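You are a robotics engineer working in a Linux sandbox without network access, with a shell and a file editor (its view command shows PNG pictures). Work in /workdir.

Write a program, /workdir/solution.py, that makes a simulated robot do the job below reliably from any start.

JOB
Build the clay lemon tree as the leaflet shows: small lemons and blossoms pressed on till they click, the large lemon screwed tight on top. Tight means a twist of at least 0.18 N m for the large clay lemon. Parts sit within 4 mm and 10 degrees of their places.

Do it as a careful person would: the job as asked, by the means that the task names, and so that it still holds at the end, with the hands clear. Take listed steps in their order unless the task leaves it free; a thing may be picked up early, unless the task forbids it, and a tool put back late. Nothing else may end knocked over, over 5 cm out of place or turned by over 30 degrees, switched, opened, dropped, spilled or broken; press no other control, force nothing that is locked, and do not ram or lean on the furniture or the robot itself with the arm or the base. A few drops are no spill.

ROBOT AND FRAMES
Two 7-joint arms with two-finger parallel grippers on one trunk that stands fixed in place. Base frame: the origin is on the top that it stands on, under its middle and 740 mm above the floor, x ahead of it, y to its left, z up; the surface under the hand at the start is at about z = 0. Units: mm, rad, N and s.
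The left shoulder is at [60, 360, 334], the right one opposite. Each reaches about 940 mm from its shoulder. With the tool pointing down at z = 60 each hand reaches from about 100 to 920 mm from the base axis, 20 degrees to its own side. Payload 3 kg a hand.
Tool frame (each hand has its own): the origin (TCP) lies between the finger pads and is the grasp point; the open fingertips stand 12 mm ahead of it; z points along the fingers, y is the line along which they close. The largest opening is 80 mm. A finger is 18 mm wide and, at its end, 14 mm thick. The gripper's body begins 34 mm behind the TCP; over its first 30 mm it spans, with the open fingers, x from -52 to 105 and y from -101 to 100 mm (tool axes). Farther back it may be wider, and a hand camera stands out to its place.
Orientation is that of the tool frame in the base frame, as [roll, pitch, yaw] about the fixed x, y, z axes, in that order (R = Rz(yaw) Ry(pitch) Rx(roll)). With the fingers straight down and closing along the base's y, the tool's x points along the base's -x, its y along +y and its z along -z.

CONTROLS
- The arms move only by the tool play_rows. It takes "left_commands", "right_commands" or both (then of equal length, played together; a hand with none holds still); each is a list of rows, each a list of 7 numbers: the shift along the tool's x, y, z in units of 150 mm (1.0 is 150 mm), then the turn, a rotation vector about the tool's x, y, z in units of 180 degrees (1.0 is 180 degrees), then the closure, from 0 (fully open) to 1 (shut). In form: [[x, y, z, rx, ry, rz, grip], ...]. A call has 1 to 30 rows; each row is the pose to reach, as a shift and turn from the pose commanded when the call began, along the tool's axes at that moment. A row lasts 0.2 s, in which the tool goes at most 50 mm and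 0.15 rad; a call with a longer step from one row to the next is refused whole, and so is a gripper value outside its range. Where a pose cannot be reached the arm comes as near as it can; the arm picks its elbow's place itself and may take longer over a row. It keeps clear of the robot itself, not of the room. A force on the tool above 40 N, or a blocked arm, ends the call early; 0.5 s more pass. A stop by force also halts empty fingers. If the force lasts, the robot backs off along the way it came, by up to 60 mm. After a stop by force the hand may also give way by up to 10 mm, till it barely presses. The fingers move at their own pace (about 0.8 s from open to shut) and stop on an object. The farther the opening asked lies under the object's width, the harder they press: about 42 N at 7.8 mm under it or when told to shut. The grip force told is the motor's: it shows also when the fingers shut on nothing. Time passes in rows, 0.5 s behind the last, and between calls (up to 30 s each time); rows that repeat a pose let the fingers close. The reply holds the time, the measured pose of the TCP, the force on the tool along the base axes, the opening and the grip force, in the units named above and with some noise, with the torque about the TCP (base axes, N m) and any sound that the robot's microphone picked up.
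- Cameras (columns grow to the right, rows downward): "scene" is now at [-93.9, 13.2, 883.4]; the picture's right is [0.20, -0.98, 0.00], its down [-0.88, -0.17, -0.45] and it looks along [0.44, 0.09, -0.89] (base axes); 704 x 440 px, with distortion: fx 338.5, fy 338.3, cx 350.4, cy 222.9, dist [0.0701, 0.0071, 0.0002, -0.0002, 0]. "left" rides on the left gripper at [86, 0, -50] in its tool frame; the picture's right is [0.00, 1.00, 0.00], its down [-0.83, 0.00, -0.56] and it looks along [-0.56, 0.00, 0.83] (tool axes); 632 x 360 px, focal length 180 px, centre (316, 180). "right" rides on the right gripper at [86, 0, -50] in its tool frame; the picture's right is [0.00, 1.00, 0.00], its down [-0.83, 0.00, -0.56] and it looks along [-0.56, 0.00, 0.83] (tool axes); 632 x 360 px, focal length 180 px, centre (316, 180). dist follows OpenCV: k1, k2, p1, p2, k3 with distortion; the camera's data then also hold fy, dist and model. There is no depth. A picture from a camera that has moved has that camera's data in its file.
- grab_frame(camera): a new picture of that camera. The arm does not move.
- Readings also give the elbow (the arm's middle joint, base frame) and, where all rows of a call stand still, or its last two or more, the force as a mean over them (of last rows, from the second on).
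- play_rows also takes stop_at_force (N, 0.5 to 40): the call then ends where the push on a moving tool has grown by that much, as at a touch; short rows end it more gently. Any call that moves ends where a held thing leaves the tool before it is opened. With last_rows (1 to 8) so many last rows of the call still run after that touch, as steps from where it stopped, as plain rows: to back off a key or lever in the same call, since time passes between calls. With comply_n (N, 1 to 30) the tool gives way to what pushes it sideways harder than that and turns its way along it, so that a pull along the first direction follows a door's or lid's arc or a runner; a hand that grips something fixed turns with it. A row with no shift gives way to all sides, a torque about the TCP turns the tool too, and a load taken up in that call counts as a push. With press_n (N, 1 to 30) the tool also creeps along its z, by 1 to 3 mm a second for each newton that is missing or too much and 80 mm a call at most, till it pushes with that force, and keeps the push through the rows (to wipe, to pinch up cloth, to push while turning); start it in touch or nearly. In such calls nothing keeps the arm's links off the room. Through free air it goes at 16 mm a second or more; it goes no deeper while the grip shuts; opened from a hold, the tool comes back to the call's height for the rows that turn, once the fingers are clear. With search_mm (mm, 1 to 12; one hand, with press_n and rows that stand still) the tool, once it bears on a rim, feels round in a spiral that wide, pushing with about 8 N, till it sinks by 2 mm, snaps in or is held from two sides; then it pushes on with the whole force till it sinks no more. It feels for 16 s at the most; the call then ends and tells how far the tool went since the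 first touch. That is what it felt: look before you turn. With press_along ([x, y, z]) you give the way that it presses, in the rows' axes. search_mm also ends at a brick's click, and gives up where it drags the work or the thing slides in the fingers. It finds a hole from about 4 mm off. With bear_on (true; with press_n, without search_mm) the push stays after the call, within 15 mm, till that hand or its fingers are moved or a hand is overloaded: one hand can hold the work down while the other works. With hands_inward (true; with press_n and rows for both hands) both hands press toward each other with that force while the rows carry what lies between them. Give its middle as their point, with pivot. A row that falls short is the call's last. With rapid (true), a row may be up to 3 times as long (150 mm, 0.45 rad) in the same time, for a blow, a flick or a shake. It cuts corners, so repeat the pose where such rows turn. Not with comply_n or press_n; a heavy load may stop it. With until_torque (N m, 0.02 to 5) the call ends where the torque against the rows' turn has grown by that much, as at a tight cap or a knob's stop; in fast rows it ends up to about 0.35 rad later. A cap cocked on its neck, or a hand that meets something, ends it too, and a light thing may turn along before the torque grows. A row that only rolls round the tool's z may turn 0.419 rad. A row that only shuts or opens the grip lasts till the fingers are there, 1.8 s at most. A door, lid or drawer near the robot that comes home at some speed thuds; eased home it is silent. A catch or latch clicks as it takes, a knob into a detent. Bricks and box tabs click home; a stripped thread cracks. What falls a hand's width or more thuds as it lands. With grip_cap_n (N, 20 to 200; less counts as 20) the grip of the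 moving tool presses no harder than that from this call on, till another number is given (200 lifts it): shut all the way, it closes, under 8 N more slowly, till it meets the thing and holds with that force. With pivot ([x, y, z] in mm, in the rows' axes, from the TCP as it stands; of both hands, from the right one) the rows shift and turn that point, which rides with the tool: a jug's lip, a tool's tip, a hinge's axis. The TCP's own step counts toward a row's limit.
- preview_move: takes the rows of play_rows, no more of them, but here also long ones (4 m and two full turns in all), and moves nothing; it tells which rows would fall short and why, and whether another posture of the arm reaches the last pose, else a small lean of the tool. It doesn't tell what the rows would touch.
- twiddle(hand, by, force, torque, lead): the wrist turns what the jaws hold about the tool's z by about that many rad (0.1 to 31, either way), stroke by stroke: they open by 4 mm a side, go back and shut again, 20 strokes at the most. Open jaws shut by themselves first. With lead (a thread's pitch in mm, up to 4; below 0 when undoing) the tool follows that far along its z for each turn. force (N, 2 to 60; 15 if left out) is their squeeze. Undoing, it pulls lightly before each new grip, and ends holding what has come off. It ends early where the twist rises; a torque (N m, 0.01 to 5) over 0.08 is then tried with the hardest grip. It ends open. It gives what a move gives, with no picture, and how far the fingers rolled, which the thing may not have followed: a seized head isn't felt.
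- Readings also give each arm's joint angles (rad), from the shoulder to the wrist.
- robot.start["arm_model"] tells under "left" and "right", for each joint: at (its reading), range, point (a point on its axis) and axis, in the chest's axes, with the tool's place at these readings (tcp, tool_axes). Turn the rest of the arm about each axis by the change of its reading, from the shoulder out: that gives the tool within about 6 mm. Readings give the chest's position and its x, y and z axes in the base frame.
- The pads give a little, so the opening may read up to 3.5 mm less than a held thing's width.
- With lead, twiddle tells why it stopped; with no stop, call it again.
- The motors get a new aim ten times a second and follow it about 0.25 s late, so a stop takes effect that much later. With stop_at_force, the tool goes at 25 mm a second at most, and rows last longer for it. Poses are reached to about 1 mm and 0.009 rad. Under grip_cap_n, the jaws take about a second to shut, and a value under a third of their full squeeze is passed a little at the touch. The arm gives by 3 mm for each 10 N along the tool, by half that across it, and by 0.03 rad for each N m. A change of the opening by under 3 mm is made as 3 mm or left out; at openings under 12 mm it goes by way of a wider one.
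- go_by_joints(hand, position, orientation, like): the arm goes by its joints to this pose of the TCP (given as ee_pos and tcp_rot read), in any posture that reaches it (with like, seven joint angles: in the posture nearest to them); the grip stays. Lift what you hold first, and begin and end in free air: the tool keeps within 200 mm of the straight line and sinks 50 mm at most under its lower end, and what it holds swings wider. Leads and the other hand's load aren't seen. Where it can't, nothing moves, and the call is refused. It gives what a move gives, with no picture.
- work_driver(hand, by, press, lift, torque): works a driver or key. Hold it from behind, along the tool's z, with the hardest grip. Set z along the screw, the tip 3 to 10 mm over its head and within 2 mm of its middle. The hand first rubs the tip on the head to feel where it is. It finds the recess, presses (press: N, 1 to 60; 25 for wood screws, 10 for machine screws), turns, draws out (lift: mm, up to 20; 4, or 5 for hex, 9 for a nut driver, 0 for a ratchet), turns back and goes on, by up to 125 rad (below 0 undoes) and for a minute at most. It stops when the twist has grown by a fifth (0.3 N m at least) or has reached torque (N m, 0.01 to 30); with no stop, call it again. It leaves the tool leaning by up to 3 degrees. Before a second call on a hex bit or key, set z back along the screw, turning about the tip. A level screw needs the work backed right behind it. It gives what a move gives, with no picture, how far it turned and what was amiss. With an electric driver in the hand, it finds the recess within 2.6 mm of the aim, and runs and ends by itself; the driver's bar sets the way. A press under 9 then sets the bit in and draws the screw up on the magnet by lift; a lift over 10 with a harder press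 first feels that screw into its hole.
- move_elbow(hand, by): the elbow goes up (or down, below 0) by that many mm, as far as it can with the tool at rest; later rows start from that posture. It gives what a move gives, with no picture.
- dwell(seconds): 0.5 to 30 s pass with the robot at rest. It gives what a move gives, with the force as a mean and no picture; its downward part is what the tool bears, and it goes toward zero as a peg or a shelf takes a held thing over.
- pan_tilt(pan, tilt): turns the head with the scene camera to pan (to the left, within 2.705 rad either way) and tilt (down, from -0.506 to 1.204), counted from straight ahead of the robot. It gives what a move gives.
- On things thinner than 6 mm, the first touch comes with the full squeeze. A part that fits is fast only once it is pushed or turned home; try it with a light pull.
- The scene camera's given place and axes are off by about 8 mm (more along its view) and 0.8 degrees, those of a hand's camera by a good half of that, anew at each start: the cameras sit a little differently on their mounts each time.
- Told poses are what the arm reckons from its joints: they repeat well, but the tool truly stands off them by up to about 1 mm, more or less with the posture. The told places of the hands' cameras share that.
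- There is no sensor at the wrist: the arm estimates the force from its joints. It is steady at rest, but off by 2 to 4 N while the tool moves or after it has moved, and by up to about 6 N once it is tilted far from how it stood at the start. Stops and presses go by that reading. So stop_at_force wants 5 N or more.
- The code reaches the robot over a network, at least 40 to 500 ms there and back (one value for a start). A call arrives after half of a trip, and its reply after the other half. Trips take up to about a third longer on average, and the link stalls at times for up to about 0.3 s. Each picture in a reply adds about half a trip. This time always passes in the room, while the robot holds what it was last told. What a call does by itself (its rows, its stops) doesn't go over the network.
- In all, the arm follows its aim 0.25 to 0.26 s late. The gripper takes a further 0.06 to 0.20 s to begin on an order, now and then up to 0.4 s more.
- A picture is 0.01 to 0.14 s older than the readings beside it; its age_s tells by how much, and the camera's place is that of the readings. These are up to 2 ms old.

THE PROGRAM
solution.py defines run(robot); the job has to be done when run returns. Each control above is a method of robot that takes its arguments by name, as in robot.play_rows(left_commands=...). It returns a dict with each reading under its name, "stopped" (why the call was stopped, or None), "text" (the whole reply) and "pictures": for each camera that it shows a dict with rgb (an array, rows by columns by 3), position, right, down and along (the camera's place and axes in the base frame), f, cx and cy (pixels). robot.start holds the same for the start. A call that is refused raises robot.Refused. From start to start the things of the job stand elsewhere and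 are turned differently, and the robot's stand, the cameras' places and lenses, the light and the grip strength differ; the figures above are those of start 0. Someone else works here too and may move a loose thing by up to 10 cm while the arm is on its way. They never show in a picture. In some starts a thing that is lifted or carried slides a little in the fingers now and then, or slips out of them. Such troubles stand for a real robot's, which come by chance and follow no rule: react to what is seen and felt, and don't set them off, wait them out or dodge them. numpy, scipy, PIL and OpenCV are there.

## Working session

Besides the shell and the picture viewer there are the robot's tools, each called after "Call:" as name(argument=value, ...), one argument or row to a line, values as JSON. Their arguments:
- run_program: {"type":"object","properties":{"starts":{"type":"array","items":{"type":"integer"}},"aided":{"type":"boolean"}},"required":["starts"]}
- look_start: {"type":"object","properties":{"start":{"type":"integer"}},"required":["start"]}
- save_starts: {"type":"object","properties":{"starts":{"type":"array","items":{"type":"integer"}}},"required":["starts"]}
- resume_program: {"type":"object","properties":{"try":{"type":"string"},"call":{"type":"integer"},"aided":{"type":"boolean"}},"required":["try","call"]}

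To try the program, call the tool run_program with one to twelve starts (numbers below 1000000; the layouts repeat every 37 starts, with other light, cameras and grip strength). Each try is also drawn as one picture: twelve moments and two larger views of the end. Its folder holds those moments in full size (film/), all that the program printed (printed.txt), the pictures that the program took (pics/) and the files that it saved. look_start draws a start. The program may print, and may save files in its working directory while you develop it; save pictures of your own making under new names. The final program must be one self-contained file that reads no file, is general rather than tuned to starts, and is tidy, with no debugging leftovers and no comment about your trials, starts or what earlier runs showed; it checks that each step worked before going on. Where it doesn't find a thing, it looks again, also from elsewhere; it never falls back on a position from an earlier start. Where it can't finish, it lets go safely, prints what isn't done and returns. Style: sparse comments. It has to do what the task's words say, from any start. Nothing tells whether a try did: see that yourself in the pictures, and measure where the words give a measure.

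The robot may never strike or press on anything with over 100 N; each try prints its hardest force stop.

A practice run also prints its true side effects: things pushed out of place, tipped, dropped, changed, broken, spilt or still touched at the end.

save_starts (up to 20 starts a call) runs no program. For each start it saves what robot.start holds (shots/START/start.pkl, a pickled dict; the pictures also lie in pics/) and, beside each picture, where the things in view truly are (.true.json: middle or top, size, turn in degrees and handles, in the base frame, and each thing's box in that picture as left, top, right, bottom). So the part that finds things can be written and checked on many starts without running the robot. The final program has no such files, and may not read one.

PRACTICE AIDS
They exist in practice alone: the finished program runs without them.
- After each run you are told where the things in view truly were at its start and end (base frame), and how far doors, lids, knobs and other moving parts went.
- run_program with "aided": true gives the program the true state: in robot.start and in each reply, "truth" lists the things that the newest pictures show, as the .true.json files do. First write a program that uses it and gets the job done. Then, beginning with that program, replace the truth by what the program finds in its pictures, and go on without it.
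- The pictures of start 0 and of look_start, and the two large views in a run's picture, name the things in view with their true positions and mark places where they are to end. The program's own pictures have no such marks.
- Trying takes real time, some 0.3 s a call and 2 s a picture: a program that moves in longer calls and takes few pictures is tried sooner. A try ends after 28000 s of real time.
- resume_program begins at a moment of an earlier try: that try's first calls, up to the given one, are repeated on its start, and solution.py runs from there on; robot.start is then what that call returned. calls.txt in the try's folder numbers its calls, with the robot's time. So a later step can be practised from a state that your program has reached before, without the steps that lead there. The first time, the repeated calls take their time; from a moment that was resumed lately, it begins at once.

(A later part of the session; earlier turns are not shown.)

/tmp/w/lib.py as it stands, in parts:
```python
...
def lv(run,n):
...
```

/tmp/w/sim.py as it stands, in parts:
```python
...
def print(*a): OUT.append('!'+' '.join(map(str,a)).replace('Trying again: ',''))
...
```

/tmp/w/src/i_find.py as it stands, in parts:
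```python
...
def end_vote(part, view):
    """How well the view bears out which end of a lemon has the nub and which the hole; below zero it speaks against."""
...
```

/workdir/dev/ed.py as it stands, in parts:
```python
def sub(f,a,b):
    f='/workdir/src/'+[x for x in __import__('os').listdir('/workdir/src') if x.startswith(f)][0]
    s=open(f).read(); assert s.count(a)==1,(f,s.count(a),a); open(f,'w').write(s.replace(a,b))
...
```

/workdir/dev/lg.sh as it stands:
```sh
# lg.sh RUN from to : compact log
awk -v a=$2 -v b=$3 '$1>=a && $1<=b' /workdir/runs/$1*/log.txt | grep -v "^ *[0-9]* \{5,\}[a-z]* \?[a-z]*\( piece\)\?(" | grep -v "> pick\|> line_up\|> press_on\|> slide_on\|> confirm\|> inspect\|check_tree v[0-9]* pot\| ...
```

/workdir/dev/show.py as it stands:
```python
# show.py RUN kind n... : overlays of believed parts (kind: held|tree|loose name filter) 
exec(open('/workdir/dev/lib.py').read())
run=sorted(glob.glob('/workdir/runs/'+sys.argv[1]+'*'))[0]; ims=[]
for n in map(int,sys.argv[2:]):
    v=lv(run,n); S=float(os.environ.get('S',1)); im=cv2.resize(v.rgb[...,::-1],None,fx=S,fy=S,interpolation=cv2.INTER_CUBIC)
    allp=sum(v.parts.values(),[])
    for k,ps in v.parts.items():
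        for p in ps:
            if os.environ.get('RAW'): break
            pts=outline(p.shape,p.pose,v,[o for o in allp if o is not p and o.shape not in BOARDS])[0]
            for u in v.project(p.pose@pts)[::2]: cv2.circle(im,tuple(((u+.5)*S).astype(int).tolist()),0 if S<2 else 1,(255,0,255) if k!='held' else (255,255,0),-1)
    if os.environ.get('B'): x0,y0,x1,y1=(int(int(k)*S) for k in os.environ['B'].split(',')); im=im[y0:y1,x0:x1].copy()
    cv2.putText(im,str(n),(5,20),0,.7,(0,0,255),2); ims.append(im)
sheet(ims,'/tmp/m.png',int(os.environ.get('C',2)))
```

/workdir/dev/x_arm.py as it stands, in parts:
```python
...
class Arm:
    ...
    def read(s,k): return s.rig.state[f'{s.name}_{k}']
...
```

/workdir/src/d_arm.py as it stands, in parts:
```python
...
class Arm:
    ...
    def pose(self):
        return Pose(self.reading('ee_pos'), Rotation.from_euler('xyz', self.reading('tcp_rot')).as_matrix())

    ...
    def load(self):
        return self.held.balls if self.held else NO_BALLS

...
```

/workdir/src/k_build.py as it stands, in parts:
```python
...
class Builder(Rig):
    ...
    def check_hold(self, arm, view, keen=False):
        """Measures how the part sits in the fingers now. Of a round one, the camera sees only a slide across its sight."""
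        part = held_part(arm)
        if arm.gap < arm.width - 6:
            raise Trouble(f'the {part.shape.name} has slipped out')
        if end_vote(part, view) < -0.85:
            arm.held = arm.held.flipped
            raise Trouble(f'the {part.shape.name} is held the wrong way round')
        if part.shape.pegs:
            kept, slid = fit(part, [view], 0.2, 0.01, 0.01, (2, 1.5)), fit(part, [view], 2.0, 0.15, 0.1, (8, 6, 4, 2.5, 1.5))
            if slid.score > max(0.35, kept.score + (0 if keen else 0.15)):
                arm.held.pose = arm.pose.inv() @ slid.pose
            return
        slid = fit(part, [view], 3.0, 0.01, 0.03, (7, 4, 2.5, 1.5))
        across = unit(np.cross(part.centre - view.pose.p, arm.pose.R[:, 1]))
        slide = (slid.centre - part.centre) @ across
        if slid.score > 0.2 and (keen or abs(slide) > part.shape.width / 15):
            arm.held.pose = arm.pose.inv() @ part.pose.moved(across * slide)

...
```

```bash
cd /workdir; sh dev/lg.sh 031_start13/ 195 222 2>/dev/null | head; awk '$1>=195 && $1<=222' runs/031_start13/log.txt | grep -v genexpr | cut -c1-200; for n in 311 620; do awk -v n=$n '$1>=n-22 && $1<=n+5' runs/031_start13/log.txt | grep "fit\|approach" | cut -c1-200; done;  awk -v n=216 '$1>=n-22 && $1<=n+5' runs/031_start12/log.txt | grep "fit\|approach" | cut -c1-200
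```

```text
 201  < inspect v47 small lemon(320.7 -336.3 9.0) t0 h25 y4.0 s0.71 err(-0.7 0.3 0.2) dtilt -0
 205  approach opt[left c0.6 (321 -336 28) z(-0.00 -0.00 -1.00) x(-0.3 1.0 -0.0) g47 lean-0] 
 205  > pick small lemon(320.7 -336.3 9.0) t0 h25 y4.0 s0.71 opt[left c0.6 (321 -336 28) z(-0.00 -0.00 -1.00) x(-0.3 1.0 -0.0) g47 lean-0]
 207   fit pick v48 small lemon(320.8 -336.4 8.7) t1 h107 y0.2 s0.59 d (0.0 0.0 -0.2) ray 0.2 rot (-0.6 -0.2 0.2)
 208   . play_rows l {'stop_at_force': 8} (321.1 -336.3 28.1) F (-2 4 2) gap 47.7
 209   . play_rows l {'grip_cap_n': 35} (321.0 -336.4 28.2) F (-2 3 3) gap 29.8
 210   . play_rows l {'stop_at_force': 25} (321.2 -335.9 78.7) F (-2 3 -1) gap 29.8
 210  > press_on left
 210   > line_up left False
 212    approach opt[left c0.3 (342 -105 124) z(0.01 0.06 -1.00) x(-0.3 1.0 0.1) g39 lean1] 
 214    truth held err(0.9 -0.2 -1.0) dtilt 1
 214   ! line_up Trouble('the small lemon is held the wrong way round')
 214  ! press_on Trouble('the small lemon is held the wrong way round')
 214 ! add Trouble('the small lemon is held the wrong way round')
 214 > free_hands
 214  > put_down left
 217   approach opt[left c33.5 (435 285 34) z(-0.03 0.02 -1.00) x(0.5 -0.9 -0.0) g39 lean-179] 
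 219   truth held err(0.7 0.5 -6.0) dtilt -175 BAD
 219   fit check_hold v50 small lemon(437.6 280.6 106.4) t177 h134 y15.0 s0.34 d (2.0 -3.6 3.5) ray -5.4 rot (0.0 -0.3 0.1)
 220   . play_rows l {'stop_at_force': 6} (435.2 285.0 33.4) F (-2 4 1) gap 29.8
 222 > survey
 291   fit check_tree v67 pot(358.9 -36.1 -0.4) t0 h89 y30.5 s0.50 d (-0.0 -0.0 -0.0) ray -0.0 rot (0.0 0.0 -0.0)
 291   fit <genexpr> v67 large branch(359.0 -35.4 96.2) t3 h-57 y31.4 s0.57 d (0.2 -0.1 -0.1) ray -0.0 rot (1.9 -3.1 0.6)
 291   fit <genexpr> v67 large branch(359.0 -35.4 96.2) t3 h-57 y31.4 s0.57 d (0.2 -0.3 -0.1) ray -0.2 rot (2.2 -2.8 -8.3)
 291   fit <genexpr> v67 large branch(359.3 -35.3 96.4) t3 h-91 y29.3 s0.35 d (0.1 0.2 0.1) ray 0.1 rot (1.5 -4.9 7.5)
 291   fit confirm v67 small lemon(343.7 -104.4 102.8) t1 h-62 y-29.1 s0.63 d (0.5 0.0 0.4) ray -0.5 rot (-1.7 -1.2 -0.1)
 291   fit confirm v67 small lemon(344.4 -105.1 106.0) t6 h-73 y-27.0 s0.60 d (1.4 -2.1 -3.4) ray 0.8 rot (2.7 -0.3 1.8)
 301  approach opt[left c0.4 (320 -278 28) z(-0.00 -0.00 -1.00) x(0.5 0.9 -0.0) g47 lean0] 
 303   fit pick v70 small lemon(320.3 -278.5 8.7) t1 h56 y0.2 s0.67 d (-0.0 0.0 -0.2) ray 0.2 rot (-0.5 0.4 0.2)
 309    approach opt[left c0.3 (376 32 124) z(-0.01 -0.04 -1.00) x(-0.3 1.0 -0.0) g40 lean1] 
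 313   approach opt[left c32.6 (465 375 24) z(-0.04 -0.04 -1.00) x(-0.7 -0.7 0.1) g40 lean-179] 
 315   fit check_hold v72 small lemon(464.8 373.8 95.6) t177 h-128 y-15.3 s0.31 d (-0.8 -1.5 1.8) ray -2.4 rot (-0.1 -0.1 0.0)
 599   fit confirm v126 small branch(358.5 -35.6 149.6) t0 h-9 y120.5 s0.63 d (-0.6 0.6 -0.1) ray -0.0 rot (0.0 0.2 0.2)
 599   fit confirm v126 small branch(357.5 -36.1 151.6) t1 h27 y120.4 s0.60 d (-1.5 0.2 -6.1) ray 4.4 rot (-0.4 0.7 0.1)
 611  approach opt[left c1.8 (435 285 28) z(0.00 0.00 -1.00) x(-1.0 -0.3 -0.0) g47 lean0] 
 613   fit pick v129 small lemon(435.1 285.1 9.1) t0 h144 y0.0 s0.67 d (0.2 0.5 0.2) ray 0.1 rot (-0.2 -0.3 0.0)
 618    approach opt[left c0.5 (335 5 178) z(0.03 -0.04 -1.00) x(-0.5 0.9 -0.0) g40 lean0] 
 623   approach opt[left c31.7 (390 -360 33) z(-0.03 -0.04 -1.00) x(0.7 0.7 -0.0) g40 lean-180] 
 625   fit check_hold v131 small lemon(390.1 -360.4 100.3) t177 h-139 y29.9 s0.34 d (-0.4 -1.2 -2.3) ray 2.1 rot (-0.1 0.1 -0.0)
 206  approach opt[left c1.7 (270 -120 27) z(0.04 -0.03 -1.00) x(-0.3 1.0 -0.0) g47 lean-0] 
 208   fit pick v40 small lemon(271.2 -120.9 8.0) t2 h137 y0.2 s0.75 d (0.1 -0.0 -0.1) ray 0.1 rot (-0.2 0.3 0.2)
 214    approach opt[left c0.9 (270 7 125) z(0.04 0.03 -1.00) x(-1.0 0.0 -0.0) g39 lean0] 
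 219   approach opt[left c33.3 (330 -240 33) z(0.00 -0.05 -1.00) x(-0.3 1.0 -0.0) g39 lean-180] 
 221   fit check_hold v42 small lemon(330.5 -241.6 100.8) t177 h-90 y-179.8 s0.36 d (0.4 -2.6 -2.2) ray 3.3 rot (-0.1 0.1 0.0)
```

```bash
cd /workdir; S=3 B=216,110,416,260 C=2 RAW=1 python dev/show.py 031_start13 49 71 130 50 && cat dev/t_hold.py dev/t_flip.py
```

```text
exec(open('/workdir/dev/lib.py').read()); np.set_printoptions(suppress=True,precision=1)
def terr(p,v):
    tr=v.d.get('truth') or []; tr=tr['things'] if isinstance(tr,dict) else tr; c=p.pose@(Z*(10 if p.shape.pegs else p.shape.height/2))
    m=[t for t in tr if norm(c-t['centre'])<15 and t['name'].split()[-1] in p.shape.name]
    return (v.tool.R.T@(m[0]['centre']-c)) if m else np.full(3,np.nan)
rows={}
for run in sys.argv[1:]:
  for f in sorted(glob.glob(run+'/v/*.pkl'))[12:]:
    n=int(f[-7:-4]); d=pickle.load(open(f,'rb'))
    if not any(k[0]=='held' for k in d['parts']): continue
    v=lv(run,n); p=v.parts['held'][0]; ray=unit(p.centre-v.pose.p); up=unit(np.cross(ray,v.tool.R[:,1])); out=[]
    for sh in (0,4,-4):
        q=fit(replace(p,pose=p.pose.moved(v.tool.R[:,2]*sh)),[v],3,0.01,0.03,(7,4,2.5,1.5)); e=q.centre-p.centre; out.append((e@up,e@ray,e@v.tool.R[:,1],q.score))
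    t=terr(p,v); rows.setdefault(p.shape.name,[]).append([int(run[6:8]),n,(v.tool.R@t)@up,*out[0],out[1][0]-out[0][0],out[2][0]-out[0][0]])
for k,r in rows.items():
    r=np.array(r); print(k,len(r),'up sd %.2f mean %.2f | ray %.1f sd %.1f | y sd %.2f | score min %.2f'%(r[:,3].std(),r[:,3].mean(),r[:,4].mean(),r[:,4].std(),r[:,5].std(),r[:,6].min()))
    for x in r:
        if abs(x[3])>1.3 or abs(x[7])>1 or abs(x[8])>1: print('   ',x)
exec(open('/workdir/dev/lib.py').read())
res=[]; ims=[]
for run in sys.argv[1:]:
  for f in sorted(glob.glob(run+'/v/*.pkl'))[12:]:
    n=int(f[-7:-4]); d=pickle.load(open(f,'rb')); v=None
    for k,name,p,R in d['parts']:
        p=Part(SH[name],Pose(p,R)) if k=='loose' else None
        if p and p.shape in(LEMON,BIG_LEMON) and p.lies and norm(p.centre-d['told'][0])<260:
            v=v or lv(run,n)
            if not v.sees(p.pose@(Z*[[0],[20],[44]])).all() or norm(v.project(p.centre)-v.centre)>130: continue
            qs=[fit(q,[v],(2,2,.7),(.2,.1),.5,(4,2,1.5)) for q in(p,replace(p,pose=p.pose@Pose(Z*2*p.shape.waist,DOWN)))]
            if max(q.score for q in qs)<.35: continue
            out=[end_vote(q,v) for q in qs]; res.append(out)
            if out[0]<0.2 or out[1]>-0.2:
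                im=overlay(p.shape,qs[0].pose,v,size=170); cv2.putText(im,f'{run[7:8]+run[-1]} {n} {out[0]:.1f} {out[1]:.1f}',(2,14),0,.45,(255,255,255),1); ims.append(im)
a=np.array(res); print(len(a),len(ims),np.percentile(a,[5,10,50,90,95],axis=0).T.round(2)); sheet(ims[:40],'/tmp/m.png',8)
```

View /tmp/m.png

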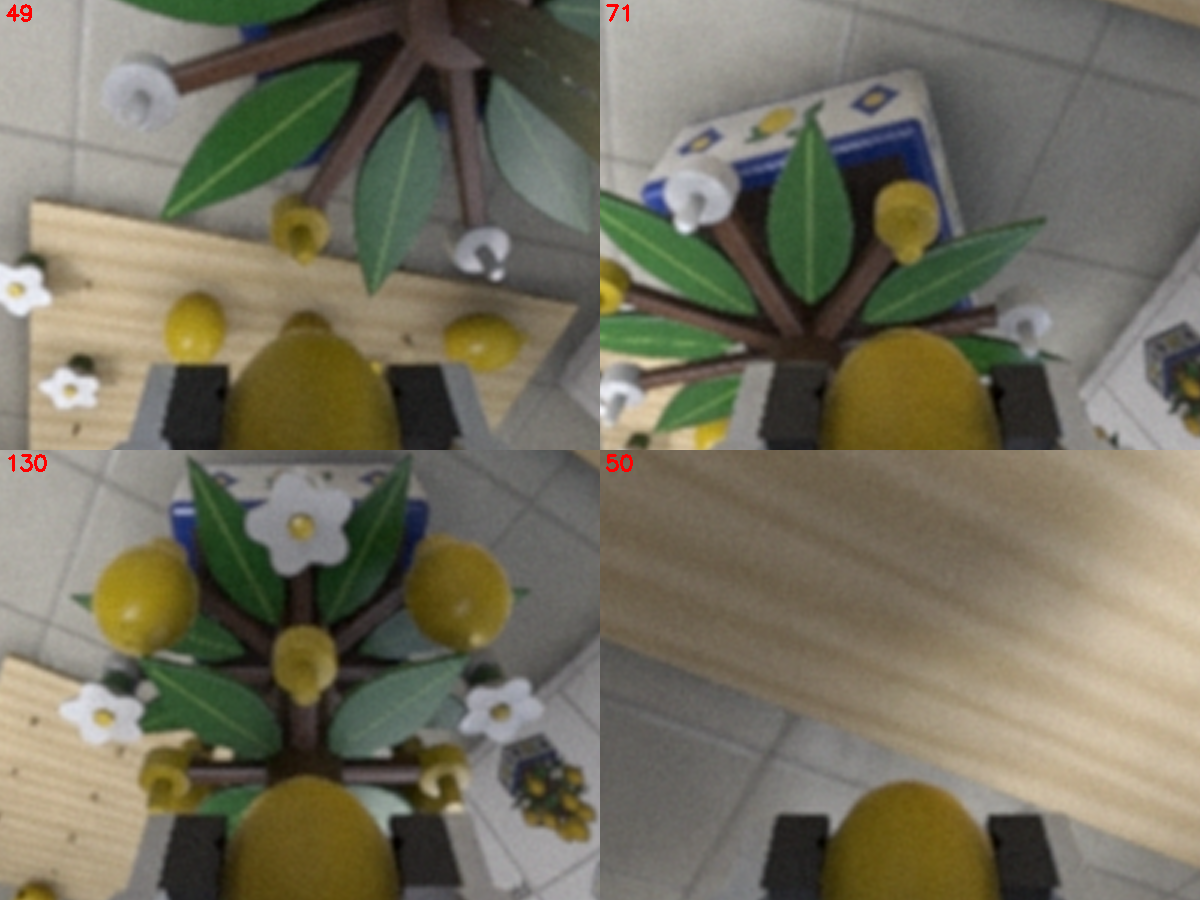

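```bash
cd /workdir; cat > dev/t_hold2.py <<'E'
exec(open('/workdir/dev/lib.py').read()); np.set_printoptions(suppress=True,precision=2,linewidth=200)
rows={}
for run in sys.argv[1:]:
  prev=None
  for f in sorted(glob.glob(run+'/v/*.pkl'))[12:]:
    n=int(f[-7:-4]); d=pickle.load(open(f,'rb'))
    h=[k for k in d['parts'] if k[0]=='held']
    if not h or 'lemon' not in h[0][1]: continue
    v=lv(run,n); p=v.parts['held'][0]; a=v.tool.R.T@p.pose.axis; lean=int(np.round(np.degrees(np.arctan2(a[0],-a[2]))/30)*30)
    if abs(a[1])>.3: continue
    rows.setdefault((p.shape.name,lean),[]).append((end_vote(p,v),end_vote(p.flipped,v)))
for k in sorted(rows):
    r=np.array(rows[k]); print(k,len(r),'right',np.percentile(r[:,0],[0,10,50]),'flipped',np.percentile(r[:,1],[50,90,100]))
E
python dev/t_hold2.py runs/031_* runs/028_* runs/027_*
```

```text
('large lemon', -90) 2 right [0.26 0.29 0.41] flipped [-0.41 -0.29 -0.26]
('large lemon', -60) 3 right [-0.37 -0.09  1.  ] flipped [-1.    0.09  0.37]
('large lemon', 0) 1 right [-0.75 -0.75 -0.75] flipped [0.75 0.75 0.75]
('large lemon', 90) 1 right [1. 1. 1.] flipped [-1. -1. -1.]
('large lemon', 120) 2 right [0.82 0.84 0.9 ] flipped [-0.9  -0.84 -0.82]
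('small lemon', -180) 4 right [0.68 0.7  0.81] flipped [-0.81 -0.7  -0.68]
('small lemon', -120) 1 right [1. 1. 1.] flipped [-1. -1. -1.]
('small lemon', -90) 10 right [0.96 1.   1.  ] flipped [-1.   -1.   -0.96]
('small lemon', -60) 13 right [-0.38  0.    0.03] flipped [-0.03  0.    0.38]
('small lemon', -30) 9 right [-0.4  -0.08  0.01] flipped [-0.01  0.08  0.4 ]
('small lemon', 0) 36 right [-0.98 -0.86 -0.44] flipped [0.44 0.86 0.98]
('small lemon', 30) 5 right [-0.21  0.08  0.86] flipped [-0.86 -0.08  0.21]
('small lemon', 60) 9 right [1. 1. 1.] flipped [-1. -1. -1.]
('small lemon', 90) 4 right [1. 1. 1.] flipped [-1. -1. -1.]
```

```bash
cd /workdir; python - <<'E'
exec(open('/workdir/dev/ed.py').read())
sub('k',"        if end_vote(part, view) < -0.85:\n            arm.held","        if arm.held.lies and end_vote(part, view) < -0.85:\n            arm.held")
E
cat src/c_world.py src/d_arm.py; cat dev/sim.py dev/dbg.py; tail -2 /tmp/sim_a.txt
```

```text
# ---------------------------------------------------------------- room and clearances

BOARD_TOP, POT_HALF, POT_TOP, ROD_TOP = 9.0, 55.0, 60.0, 200.0
LEAFLET_WIDTH = 436.0
CORNERS = np.array(list(itertools.product((-1, 1), repeat=3)))
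NO_BALLS = np.zeros((0, 4))


def balls(points, radius):
    points = np.reshape(points, (-1, 3))
    return np.column_stack([points, np.broadcast_to(radius, len(points))])


def chain_of_balls(a, b, radius, spacing=None):
    count = int(np.ceil(norm(np.subtract(b, a)) / (spacing or radius))) + 1
    return balls(np.linspace(a, b, count), radius)


def place_balls(pose, local):
    return balls(pose @ local[:, :3], local[:, 3])


def ball_corners(ball):
    return ball[:3] + ball[3] * unit([c for c in itertools.product((-1, 0, 1), repeat=3) if any(c)])


def box_distance(points, half):
    d = [np.abs(points[..., k]) - np.asarray(half)[..., k] for k in range(3)]
    return np.sqrt(sum(np.maximum(c, 0) ** 2 for c in d)) + np.minimum(np.maximum(np.maximum(d[0], d[1]), d[2]), 0)


def hand_boxes(gap):
    """Middles, half sizes and roundings of boxes that cover a hand, in its tool frame."""
    boxes = [(-20, 20, -101, 101, -52, -34, 2), (-26, 26, -101, 101, -77, -48, 2), (-32, 32, -101, 101, -104, -72, 6),
             (-53, -26, -17, 17, -85, -47, 0), (75, 113, -15, 15, -87, -47, 12), (28, 58, -6, 6, -104, -78, 5),
             (52, 84, -6, 6, -92, -64, 5), (-11, 11, -gap / 2, gap / 2, -36, -28, 1), (-30, 30, -92, 92, -148, -100, 15), (-50, 50, -50, 50, -305, -92, 40)]
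    for inner, outer, back, front, wide in ((0, 14.5, -9, 12, 9), (4, 21, -18, -7, 10), (8, 28, -36, -16, 11)):
        boxes += [(-wide, wide, gap / 2 + inner, gap / 2 + outer, back, front, 1),
                  (-wide, wide, -gap / 2 - outer, -gap / 2 - inner, back, front, 1)]
    boxes = np.array(boxes, float)
    low, high, rounding = boxes[:, 0:6:2], boxes[:, 1:6:2], boxes[:, 6]
    return (low + high) / 2, (high - low) / 2 - rounding[:, None], rounding


def box_gaps(p, R, gap, obstacles):
    """Least distance between the hand at each pose and the balls."""
    middles, halves, rounding = map(np.float32, hand_boxes(gap))
    least = np.full(len(p), 1e3)
    local = np.float32((obstacles[None, :, :3] - p[:, None]) @ R)
    near = box_distance(local - (30, 0, -140), (90, 105, 165)) - obstacles[:, 3] < 30
    poses, which = np.nonzero(near)
    d = box_distance(local[poses, which][:, None] - middles, halves) - rounding
    np.minimum.at(least, poses, d.min(1) - obstacles[which, 3])
    return least


class Room:
    """What stands still: the tiled top with its near left corner, the walls, the leaflet, the boards and the pot."""

    def __init__(self):
        self.corner = np.array([-150.0, 650.0, 0.0])
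        self.leaflet = (-600.0, 600.0)
        self.boards = []
        self.pot = None

    def floor(self, points):
        """Height of the table or of a board under these points."""
        z = np.zeros(np.shape(points)[:-1])
        for board in self.boards:
            z[np.all(np.abs(board.pose.inv() @ points)[..., :2] < board.shape.half[:2], -1)] = BOARD_TOP
        return z

    def wall_distance(self, points):
        x, y, z = np.moveaxis(points - self.corner, -1, 0)
        window = np.hypot(np.maximum(757 - x, 0), np.maximum(195 - z, 0))
        leaflet = np.maximum.reduce([(588 - x) * 0.86 + z * 0.51, z - 270, self.leaflet[0] - points[..., 1], points[..., 1] - self.leaflet[1]]) - 3
        counter = np.maximum(-40 - y, z - 150)
        shelf = np.maximum.reduce([-80 - y, 500 - x, 330 - z])
        door = np.hypot(np.maximum(x + 90, 0), np.maximum(y + 1100, 0))
        return np.minimum.reduce([778 - x, y + 1182, window, leaflet, counter, shelf, door])

    def distance(self, points):
        d = np.minimum(self.wall_distance(points), points[..., 2])
        for board in self.boards:
            d = np.minimum(d, box_distance(board.pose.inv() @ points, board.shape.half))
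        if self.pot:
            d = np.minimum(d, box_distance(self.pot.pose.inv() @ points, (POT_HALF, POT_HALF, POT_TOP)))
        return d

    def edges(self):
        """Balls along the rod, the pegs and the edges that could reach between the corners of the hand."""
        leaflet = [chain_of_balls(self.corner * X + (590, y, 0), self.corner * X + (750, y, 262), 12) for y in self.leaflet]
        return np.vstack(leaflet + [part.balls for part in self.boards + [self.pot] if part])

    def hand_gaps(self, p, R, gap, obstacles, load=NO_BALLS):
        """Least distance of the hand, and of its load, from the room and the obstacles at each pose."""
        middles, halves, rounding = hand_boxes(gap)
        corners = balls(middles[:, None] + CORNERS * halves[:, None], np.repeat(rounding, 8))
        corners = np.vstack([corners, load])
        points = corners[:, :3] @ R.transpose(0, 2, 1) + p[:, None]
        least = np.minimum((self.distance(points) - corners[:, 3]).min(1), box_gaps(p, R, gap, obstacles))
        if len(load):
            least = np.minimum(least, ball_gaps(points[:, -len(load):], load[:, 3], obstacles))
        return least


def ball_gaps(points, radii, obstacles):
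    """Least distance between each set of balls and the obstacles."""
    low, high = points.min((0, 1)) - radii.max() - 40, points.max((0, 1)) + radii.max() + 40
    obstacles = obstacles[np.all((obstacles[:, :3] + obstacles[:, 3:] > low) & (obstacles[:, :3] - obstacles[:, 3:] < high), 1)]
    if not len(obstacles):
        return np.full(len(points), 1e3)
    squares = (points ** 2).sum(-1)[..., None] + (obstacles[:, :3] ** 2).sum(-1) - 2 * points @ obstacles[:, :3].T
    return (np.sqrt(np.maximum(squares, 0)) - radii[:, None] - obstacles[:, 3]).min((1, 2))


LINK_RADII = np.array([58] * 4 + [64] * 3 + [58] * 3 + [60, 58] + [42, 38] + [56, 54])
FOREARM = 12


def link_points(points, axes, side):
    """Middles of balls that cover the shoulder, the upper arm, the elbow, the forearm and the wrist."""
    shoulder, bend, elbow, wrist = points[:, 1], points[:, 2], points[:, 3], points[:, 5]
    upper = [shoulder + axes[:, 1] * k for k in (-72, -30, 30, 72)] + [shoulder + (bend - shoulder) * k for k in (0.35, 0.6, 0.85)]
    root = wrist - axes[:, 4] * np.einsum('ni,ni->n', wrist - elbow, axes[:, 4])[:, None]
    fore = [root + (wrist - root) * k - axes[:, 5] * side * out for k, out in ((0.2, 0), (0.42, 8), (0.62, 50), (0.8, 82), (1, 0), (1, 76))]
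    return np.stack(upper + [elbow + axes[:, 3] * k for k in (-54, 0, 54)] + fore, 1)

# ---------------------------------------------------------------- an arm

OPEN = 80.0
REST = np.array([0, -0.7, 0, 1.85, 0, 1.95, -0.4])


def shortest_path(lengths, free, tries):
    """The shortest path from node 0 to node 1; its edges are checked only when they are needed."""
    checked = set()
    for _ in range(tries):
        before, path = dijkstra(lengths, indices=0, return_predecessors=True)[1], [1]
        while path[0] > 0:
            path.insert(0, before[path[0]])
        if path[0] < 0:
            break
        for a, b in zip(path, path[1:]):
            if (a, b) not in checked and not free(a, b):
                lengths[a, b] = lengths[b, a] = 0
                break
            checked.add((a, b))
        else:
            return path


class Arm:
    def __init__(self, rig, name):
        self.rig, self.name = rig, name
        start = rig.robot.start
        self.chain = Chain(start['arm_model'][name], Pose(start['chest position'], np.array(start['chest axes']).T))
        self.shoulder = self.chain.points[0]
        self.side = np.sign(self.shoulder[1])
        self.closure = 1 - min(self.gap / OPEN, 1) if self.gap < 78 else 0.0
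        self.correction, self.balance = Pose(), np.ones(3)
        self.mount = self.pose.inv() @ View(start['pictures'][name]).told
        self.held, self.width, self.heard = None, 0.0, ''
        self.failed, self.refused = [], []
        self.column = self.column_balls()
        self.resting = self.body(REST)

    def reading(self, key):
        return self.rig.state[f'{self.name}_{key}']

    @property
    def pose(self):
        return Pose(self.reading('ee_pos'), Rotation.from_euler('xyz', self.reading('tcp_rot')).as_matrix())

    @property
    def q(self):
        return np.array(self.reading('joint angles'))

    @property
    def gap(self):
        return self.reading('finger_gap')

    @property
    def other(self):
        return self.rig.arms[self.rig.arms[0] is self]

    @property
    def load(self):
        return self.held.balls if self.held else NO_BALLS

    @property
    def parked(self):
        return np.abs(self.q - REST).max() < 0.2

    def distrust(self, tool):
        """The cost of a tool pose for being like one that has failed."""
        likeness = [max(norm(tool.p - t.p) / 15, norm(turn_of(tool.R @ t.R.T)) / 0.35) for t in self.failed if norm(tool.p - t.p) < 15]
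        return sum(np.inf if k < 0.3 else 4.0 for k in likeness if k < 1)

    def look(self):
        self.still()
        view = View(self.rig.robot.grab_frame(camera=self.name)['pictures'][self.name])
        view.fingers = hand_screens(self.pose, self.gap)
        view.screens = [ball_corners(ball) for arm in self.rig.arms for ball in arm.links()]
        if self.rig.room.pot:
            view.screens.append(self.rig.room.pot.pose @ POT_BODY)
        view.adjust(self.correction, self.balance)
        return view

    def aim(self, target, distance, yaw, lean):
        """The tool pose from which the camera sees the target in the middle of its picture."""
        R = tool_axes(yaw, lean)
        return Pose(target - R @ (self.mount.p + self.mount.axis * distance), R)

    # clearances

    def column_balls(self):
        """Balls that cover what the hand must keep off on the robot's own stand."""
        foot = self.shoulder * (X + Y)
        plate = [foot + (x, y, 15) for x in (-35, -85) for y in (-30, 30)]
        return np.vstack([chain_of_balls(foot + Z * 130, self.shoulder, 60, 25), chain_of_balls(foot + Z * 10, foot + Z * 110, 98, 20), balls(plate, 96),
                          chain_of_balls((15, 0, 20), (15, 0, 70), 55, 25), chain_of_balls((-10, 0, 90), (-60, 0, 800), 42, 35),
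                          balls((-90, 0, 880), 110), *(chain_of_balls((x, 0, 40), (x - 50, 0, 760), 42, 120) for x in (-130, -250))])

    def links(self, q=None):
        points, axes = self.chain.forward(self.q if q is None else q)[2:]
        stand = chain_of_balls(self.shoulder * (X + Y) + Z * 20, self.shoulder, 62, 45)
        return np.vstack([balls(link_points(points, axes, self.side)[0], LINK_RADII), stand])

    def body(self, q):
        p, R = self.chain.forward(q)[:2]
        hand = [(0, y, -75, 48) for y in (-70, 0, 70)] + [(0, y, -10, 30) for y in (-35, 35)] + [(92, 0, -67, 25)]
        hand += [(0, 0, z, 55) for z in (-130, -190, -250)]
        return np.vstack([self.links(q), self.column, place_balls(Pose(p[0], R[0]), np.array(hand))])

    def link_gaps(self, q, obstacles):
        """Least distance of the arm's links from the room, the obstacles and the robot itself."""
        p, R, points, axes = self.chain.forward(q)
        links = link_points(points, axes, self.side)
        least = np.minimum((self.rig.room.distance(links) - LINK_RADII).min(1), ball_gaps(links, LINK_RADII, obstacles))
        least = np.minimum(least, ball_gaps(links, LINK_RADII, self.other.resting) - 10)
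        for posture in self.refused:
            least[np.abs(q - posture)[:, :6].max(1) < min(0.2, np.abs(self.q - posture)[:6].max() - 0.02)] = -np.inf
        return np.minimum(least, ball_gaps(links[:, FOREARM:], LINK_RADII[FOREARM:], self.column) - 5)

    def hand_gaps(self, p, R, gap, obstacles, load=NO_BALLS):
        other_stand = chain_of_balls(self.other.shoulder * (X + Y) + Z * 200, self.other.shoulder, 86, 25)
        robot = np.vstack([self.column - (0, 0, 0, 2), self.other.resting + (0, 0, 0, 4), other_stand])
        return self.rig.room.hand_gaps(p, R, gap, np.vstack([obstacles, robot]), load)

    def gaps(self, q, obstacles):
        p, R = self.chain.forward(q)[:2]
        return np.minimum(self.hand_gaps(p, R, self.gap, obstacles, self.load), self.link_gaps(q, obstacles))

    def postures(self, ways, obstacles):
        """For each way, a list of tool poses, the best posture at its first pose and that posture's cost."""
        p, R = np.array([[t.p for t in way] for way in ways]), np.array([[t.R for t in way] for way in ways])
        bearing = -self.side * np.arctan2(*(p[:, 0] - self.shoulder).T[1::-1])
        swivels = [(s, r) for s in (-1.5, -0.7, 0, 0.7, 1.5) for r in (-2.7, -0.8, 1.1)]
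        seeds = np.array([[self.q] + [(b + s, -0.3, -s * 0.8, 2.3, 0, 1.1, r) for s, r in swivels] for b in bearing])
        q = np.clip(seeds.reshape(-1, 7), self.chain.low + 0.1, self.chain.high - 0.1)
        cost, first = np.zeros(len(q)), None
        for k in range(p.shape[1]):
            before = q
            q, reached = self.chain.inverse(np.repeat(p[:, k], seeds.shape[1], 0), np.repeat(R[:, k], seeds.shape[1], 0),
                                            q, 12 if k else 40)
            first = first if k else q
            cost[~reached | (k > 0) & (np.abs(q - before).max(1) > 1.0)] = np.inf
            live = np.isfinite(cost)
            if not live.any():
                break
            room = self.link_gaps(q[live], obstacles)
            strain = 12 * np.maximum(0.4 - self.chain.slack(q[live]), 0) + 0.06 * np.maximum(50 - room, 0)
            strain += 6 * np.maximum(0.3 - np.abs(q[live, 5] - np.pi), 0) + 4 * np.maximum(0.9 - q[live, 3], 0) + 15 * np.maximum(q[live, 3] - 2.72, 0)
            cost[live] = np.where(room < 12, np.inf, np.maximum(cost[live], strain))
        cost += 0.15 * norm((first - self.q) * (1, 1, 1, 1, 1, 1, 0.5)) + 0.3 * np.abs(first[:, 2]) + 0.2 * np.abs(first[:, 4])
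        cost, first = cost.reshape(len(ways), -1), first.reshape(len(ways), -1, 7)
        best = cost.argmin(1)
        return first[np.arange(len(ways)), best], cost.min(1)

    # moves

    def rows(self, target, step=45.0):
        now = self.pose
        shift, spin = now.R.T @ (target.p - now.p), turn_of(now.R.T @ target.R)
        count = int(max(1, np.ceil(norm(shift) / step), np.ceil(norm(spin) / 0.14)))
        return [[*(shift * k / count / 150).tolist(), *(spin * k / count / np.pi).tolist(), self.closure] for k in range(1, count + 1)]

    def call(self, control, **arguments):
        reply = self.rig.call(control, **arguments)
        self.heard += reply['text']
        return reply

    def play(self, rows, **options):
        return self.call('play_rows', **{self.name + '_commands': rows}, **options)

    def still(self, count=1, **options):
        return self.play([[0, 0, 0, 0, 0, 0, self.closure]] * count, **options)

    def line(self, target, step=45.0, within=2.5, **options):
        """Goes straight to the target; tells why it was stopped, if it was."""
        for _ in range(4):
            stopped = self.play(self.rows(target, step)[:30], **options)['stopped']
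            if stopped or norm(self.pose.p - target.p) < within:
                return stopped
        if norm(self.pose.p - target.p) > 2.5:
            raise Trouble(f'the {self.name} arm fell short')

    def push(self, direction, force, rows, **options):
        return self.still(rows, press_n=force, press_along=(self.pose.R.T @ direction).tolist(), **options)

    def can_follow(self, target):
        rows = self.rows(target, max(10.0, norm(target.p - self.pose.p) / 29))
        return 'fall short' not in self.rig.robot.preview_move(**{self.name + '_commands': rows[:30]})['text']

    def set_gap(self, gap, **options):
        self.closure = float(np.clip(1 - gap / OPEN, 0, 1))
        return self.still(**options)

    def route(self, goal, obstacles):
        """Postures from here to the goal, joined by free straight lines of the joints."""
        ends = np.array([self.q, goal])
        end_gaps = self.gaps(ends, obstacles)

        def clear(q):
            near_ends = (end_gaps + 1.8 * room * np.abs(q[:, None] - ends).max(2)).min(1) - 3
            return self.gaps(q, obstacles) > np.minimum(room, near_ends)

        def free(a, b):
            q = np.linspace(graph[a], graph[b], int(np.abs(graph[b] - graph[a]).max() * 440 / room) + 3)
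            return clear(q[2::5]).all() and clear(q).all()

        seeds = np.repeat([ends[0], ends.mean(0), goal], 4, 0)
        p, R = self.chain.forward(seeds)[:2]
        lifts = np.tile([35, 80, 140, 220], 3)[:, None]
        inward = unit(((330, self.side * 150, 0) - p) * (X + Y)) * (lifts - 35) * 0.3
        nodes = np.vstack([self.chain.inverse(p + Z * lifts + inward, R, seeds, 12)[0], REST])
        for room, spread, count in ((22, 0, 0), (22, 0.4, 60), (22, 0.8, 200), (14, 0.2, 150), (9, 0.4, 200)):
            random = nodes[self.rig.random.integers(13, size=count)] + self.rig.random.normal(0, spread, (count, 7))
            nodes = np.vstack([nodes, np.clip(random, self.chain.low + 0.2, self.chain.high - 0.2)])
            graph = np.vstack([ends, nodes[clear(nodes)]])
            path = shortest_path(norm(graph[:, None] - graph) ** (1 + 0.5 * (room < 20)) + 0.4, free, 40 + count)
            if path:
                return list(graph[path[1:]])
        raise NoWay(f'no free way for the {self.name} arm')

    def swing_to(self, q, target=None, splits=2):
        """Goes straight by the joints; a posture that the robot refuses is noted."""
        p, R = self.chain.forward(q)[:2]
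        target = target or Pose(p[0], R[0])
        try:
            reply = self.rig.call('go_by_joints', hand=self.name, position=target.p.tolist(), like=q.tolist(),
                                  orientation=Rotation.from_matrix(target.R).as_euler('xyz').tolist())
        except NoWay:
            if splits:
                return self.swing_to((self.q + q) / 2, None, splits - 1) and self.swing_to(q, target, splits - 1)
            if np.abs(q - REST).max() > 0.4:
                self.refused.append(q)
            return False
        if reply['stopped']:
            raise Trouble(f'move stopped: {reply["stopped"]}')
        return True

    def go_round(self, q, target=None):
        way = self.route(q, self.rig.obstacles())
        return all(self.swing_to(via) for via in way[:-1]) and self.swing_to(q, target)

    def travel(self, target, q=None, then=None):
        """Parks the other arm and goes to the target by a free way, in a posture from which it can go on."""
        self.other.park()
        for attempt in range(3):
            if q is None or attempt:
                (q,), (cost,) = self.postures([[target, then or target]], self.rig.obstacles())
                if not np.isfinite(cost):
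                    break
            if self.go_round(q, target):
                return
        raise NoWay(f'the {self.name} arm cannot reach {target.p.round()}')

    def park(self):
        if not self.parked and not any(self.go_round(REST) for _ in range(4)):
            raise NoWay(f'the {self.name} arm cannot be parked')

    def approach(self, option):
        """Goes to the option's approach pose, if it can go on from there; a failed option is not chosen again."""
        self.failed.append(option.tool)
        with contextlib.suppress(NoWay):
            self.travel(option.above, option.q, option.tool)
            if not option.way.any() or self.can_follow(option.tool):
                self.failed.pop()
                return True
        return False
exec(open('/workdir/dev/lib.py').read())
import importlib.util,io
sp=importlib.util.spec_from_file_location('fake','/workdir/dev/fake.py'); fk=importlib.util.module_from_spec(sp); sp.loader.exec_module(fk)
NM={'small clay lemon':LEMON,'white clay blossom':BLOSSOM,'long trunk piece':LONG_TRUNK,'short trunk piece':SHORT_TRUNK,'large leafy branch':BIG_BRANCH,'small leafy branch':SMALL_BRANCH}
def layout(n):
    f=f'/workdir/dev/lay/{n}.pkl'; room=Room()
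    if os.path.exists(f):
        d=pickle.load(open(f,'rb')); room.corner=d['corner']; parts=[]
        for k,name,p,R in d['parts']:
            if k=='pot': room.pot=Part(POT,Pose(p,R),.7)
            elif k=='board': room.boards.append(Part(BOARDS[len(room.boards)],Pose(p,R),.7))
            elif k=='loose': parts.append(Part(SH[name],Pose(p,R),.7))
        return room,parts
    rnd=np.random.default_rng(n); off=np.array((50,-125,0) if n in(13,19,20,25,26,34) else (-50,0,0) if n==28 else (0,0,0),float)
    room.corner=np.array([-102,650,0.])+off; room.boards=[Part(BOARDS[0],Pose(off+(328.5,303,0))),Part(BOARDS[1],Pose(off+(328.5,-206,0)))]; parts=[]
    for t in truth(n):
        c=np.array(t['centre'],float)
        if 'pot' in t['name']: room.pot=Part(POT,Pose(c*(X+Y),turn(Z*deg(t['yaw']))),.7); continue
        s=NM[t['name']]
        if any(norm(p.pose@(Z*p.shape.height/2)-c)<8 for p in parts): continue
        R=turn(Z*deg(t['yaw']+90*(not s.pegs)*0))if s.pegs else turn(Z*deg(t['yaw']-90))@turn(Y*deg(t['tilt']))
        parts.append(Part(s,Pose(c-R[:,2]*(10 if s.pegs else s.height/2),R),.7))
    for s,k in KIT.items():
        while sum(p.shape is s for p in parts)<k:
            spot=off+(rnd.uniform(150,450),rnd.uniform(-380,-60) if s is not BIG_LEMON else rnd.uniform(100,420),0); spot[2]=room.floor(spot)
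            p=Part(s,rest_pose(s,spot,88 if s in(LEMON,BIG_LEMON) else 0,rnd.uniform(0,6.3)),.7)
            if ball_gaps(p.balls[None,:,:3],p.balls[:,3],np.vstack([room.edges()]+[o.balls for o in parts]))[0]>2 and room.distance(p.centre[None]+Z*10)[0]>20: parts.append(p)
    return room,parts
def fit(part,*a,**k): return replace(part,score=.7)
Builder.check_tree=lambda *a:None
def settle(p,*a): return p
def end_vote(*a): return 1
def identify(shape,spot,views,others=(),guesses=(),share=0): return Part(shape,guesses[0],.7)
class V: pose=None
def look(s): v=V(); v.pose=s.pose@s.mount; return v
Arm.look=look
OUT=[]
_pick=Builder.pick
def pick(s,part,o):
    s.robot.width=o.width; l=o.tool.R.T@o.part.pose.axis
    OUT.append(f"{''.join(w[0] for w in part.shape.name.split()[:2])}{np.degrees(part.tilt):.0f}{o.arm.name[0].upper()}{np.degrees(np.arctan2(l[0],-l[2])):.0f}c{o.cost:.0f}"); return _pick(s,part,o)
Builder.pick=pick
_pd=Builder.put_down
def pd(s,a):
    _pd(s,a); p=s.loose[-1]; OUT[-1]='['+OUT[-1]+f'>{np.degrees(p.tilt):.0f}]'
    if p.shape is BLOSSOM and 2>p.tilt>.5: p.pose=rest_pose(BLOSSOM,p.centre*(X+Y)+Z*s.room.floor(p.centre),68,np.arctan2(*p.pose.axis[1::-1]))
    return p
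Builder.put_down=pd
_sg=Arm.set_gap
def sg(s,g,**k): r=_sg(s,g,**k); s.rig.state[s.name+'_finger_gap']=s.rig.robot.st[s.name+'_finger_gap']=g or s.rig.robot.width; return r
Arm.set_gap=sg
class F(fk.Fake):
    def play_rows(s,**k):
        g={h:s.st[h+'_finger_gap'] for h in s.ch}; r=fk.Fake.play_rows(s,**k)
        for h in g: r[h+'_finger_gap']=s.st[h+'_finger_gap']=g[h]
        r['text']='snap' if 'press_n' in k else ''; return r
    def twiddle(s,**k): return dict(s.st,stopped='x',text='torque asked for')
def make(n):
    b=Builder(F(n,globals())); b.room,b.loose=layout(n); m={12:158,27:98,29:-10}.get(n,55)+b.room.corner[1]-650; b.room.leaflet=(m-224,m+224); b.survey=b.measure=lambda *a:None
    def overview():
        for a in b.arms: a.line(Pose((400,a.side*max(200,abs(a.pose.p[1])),max(420,a.pose.p[2])),DOWN))
        for a in b.arms: a.park()
    b.overview=overview; return b
def print(*a): OUT.append('!'+' '.join(map(str,a)).replace('Trying again: ',''))
if __name__=='__main__':
  for n in map(int,sys.argv[1:]):
    OUT.clear(); t=time.time(); b=make(n)
    try: b.build(); ok='ok'
    except Trouble as e: ok='FAILED'
    show=[o for o in OUT if o[0] in'[!' or int(o.split('c')[-1])>=9 or os.environ.get('ALL')]
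    sys.stdout.write(f'{n} {ok} {time.time()-t:.0f}s {b.robot.calls}c '+' '.join(dict.fromkeys(show))[:700]+'\n'); sys.stdout.flush()
# run the planning sim; at the first 'no grasp' print why
__name__='x'; exec(open('/workdir/dev/sim.py').read()); import builtins; P=builtins.print
n=int(sys.argv[1]); b=make(n); f=f'/tmp/dbg{n}.pkl'
def dump(b,f,shape):
    pickle.dump(dict(corner=b.room.corner,leaflet=b.room.leaflet,shape=shape.name,arms=[(a.correction.p,a.correction.R,a.balance) for a in b.arms],
        parts=[(k,p.shape.name,p.pose.p,p.pose.R,p.score,(b.tree.index(p.seat[0]),p.seat[1]) if p.seat[0] else None) for k,ps in(('loose',b.loose),('tree',b.tree),('pot',[b.room.pot]),('board',b.room.boards)) for p in ps]),open(f,'wb'))
if os.path.exists(f) and not os.environ.get('NEW'): b.overview(); shape=SH[load_ck(b,f)['shape']]
else:
    class Stop(Exception): pass
    _f=Builder.fetch
    def fetch(s,shape):
        try: return _f(s,shape)
        except Trouble: dump(s,f,shape); raise Stop(shape)
    Builder.fetch=fetch
    try: b.build(); P('ok',OUT); sys.exit()
    except Stop as e: shape=e.args[0]
    P(' '.join(OUT))
P('pot',b.room.pot.pose.p.round(),'tree',len(b.tree),'corner',b.room.corner.round())
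for p in [p for p in b.loose if p.shape is shape]:
    P(p.shape.name,p.centre.round(),p.pose.axis.round(2),'near',[(o.shape.name,(o.centre-p.centre).round()[:2].tolist()) for o in b.loose if o is not p and norm(o.centre-p.centre)<70],'wall',b.room.wall_distance(p.centre[None]).round())
    obs=np.vstack([b.obstacles(p),p.balls-(0,0,0,4)])
    for lean,skew in itertools.product(ALL_LEANS,deg(eval(os.environ.get('SK','[0]')))):
        g=grasps(p,lean,0,skew)
        if not g: continue
        a=b.arms[0]; G=np.array([[b.room.hand_gaps(c.tool.p[None],c.tool.R[None],c.gap,balls(Z*2e3,0))[0]]+[box_gaps(c.tool.p[None],c.tool.R[None],c.gap,o)[0] for o in(np.vstack([k.column for k in b.arms])-(0,0,0,2),b.obstacles(p),p.balls-(0,0,0,4))] for c in g]); gp=G[G.min(1).argmax()]
        if gp.min()<-8: continue
        os_=[best_option(a,g,obs) for a in b.arms]; o=min(os_,key=lambda o:o.cost); pl=sh=-1
        if o is not NOTHING:
            held=replace(p,pose=o.tool.inv()@o.part.pose); pl=best_option(o.arm,placings(held,b.goals(shape),o.width+8),b.obstacles(p),held.balls).cost
            sh=best_option(o.arm,placings(held,b.resting_goals(p),o.width+8),b.obstacles(p),held.balls).cost
        P('  ',round(np.degrees(lean)),round(np.degrees(skew)),'room/robot/obst/self',np.minimum(gp,99).round().astype(int),[round(float(o.cost),1) for o in os_],'mount',round(pl,1),'shift',round(sh,1))
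25 ok 55s 370c [ll88R-105c2>90] sl88R-45c10
26 ok 114s 424c [ll88L2c7>90] [b68R60c18>12] [sl84R84c11>90] [sl88L-103c11>90] sl90R60c9
```

```bash
cd /workdir; grep -n "large lemon\|< survey" runs/031_start10/log.txt | cut -c1-200 | head -20; ls runs/031_start10 | head -40
```

```text
4:  46 < survey v11 (-153.0 648.0 0.0) (-174 274) pot(303.3 85.6 -1.0) t0 h36 y7.2 s0.75 ['(-4.9 -0.6 -2.3)', '(-3.7 -1.0 -8.0)']
16:  46     large lemon(-24.3 216.3 25.5) t98 h51 y-142.1 s0.78
545: 697 > add large lemon 18
546: 697  > inspect large lemon(-24.3 216.3 25.5) t98 h51 y-142.1 s0.78
548: 710  < inspect v124 large lemon(-26.2 218.3 25.8) t99 h48 y-89.3 s0.69 
549: 710  > inspect large lemon(-26.2 218.3 25.8) t99 h48 y-89.3 s0.69
551: 724  < inspect v126 large lemon(-26.1 218.3 26.3) t100 h47 y-159.3 s0.71 
552: 724  > inspect large lemon(-26.1 218.3 26.3) t100 h47 y-159.3 s0.71
554: 740  < inspect v128 large lemon(-26.0 218.2 26.6) t100 h48 y-58.9 s0.69 
555: 740  > inspect large lemon(-26.0 218.2 26.6) t100 h48 y-58.9 s0.69
557: 753  < inspect v130 large lemon(-25.6 218.0 26.4) t100 h48 y-157.4 s0.70 
558: 753  > inspect large lemon(-25.6 218.0 26.4) t100 h48 y-157.4 s0.70
561: 767  < inspect v132 large lemon(-25.7 217.9 26.6) t100 h48 y-159.0 s0.67 
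562: 767  > inspect large lemon(-25.7 217.9 26.6) t100 h48 y-159.0 s0.67
565: 781  < inspect v134 large lemon(-26.0 218.1 26.7) t100 h48 y-60.9 s0.68 
566: 781 ! add Trouble('no grasp brings the large lemon to the tree')
570: 821 < survey v146 (-153.0 648.0 0.0) (-174 274) pot(303.3 86.2 -0.2) t0 h-27 y7.2 s0.63 ['(-4.9 -0.6 -2.3)', '(-3.7 -1.0 -8.0)']
571: 821     large lemon(-24.6 216.6 25.2) t98 h51 y-111.7 s0.79
574: 821 > add large lemon 18
575: 821  > inspect large lemon(-24.6 216.6 25.2) t98 h51 y-111.7 s0.79
calls.txt
ck1.pkl
ck10.pkl
ck11.pkl
ck12.pkl
ck13.pkl
ck14.pkl
ck15.pkl
ck16.pkl
ck17.pkl
ck18.pkl
ck2.pkl
ck3.pkl
ck4.pkl
ck5.pkl
ck6.pkl
ck7.pkl
ck8.pkl
ck9.pkl
film
film.png
log.txt
pics
printed.txt
solution.py
v
```

```bash
cd /workdir; RAW=1 python dev/show.py 031_start10 123 124 125 126 && echo ok
```

```text
ok
```

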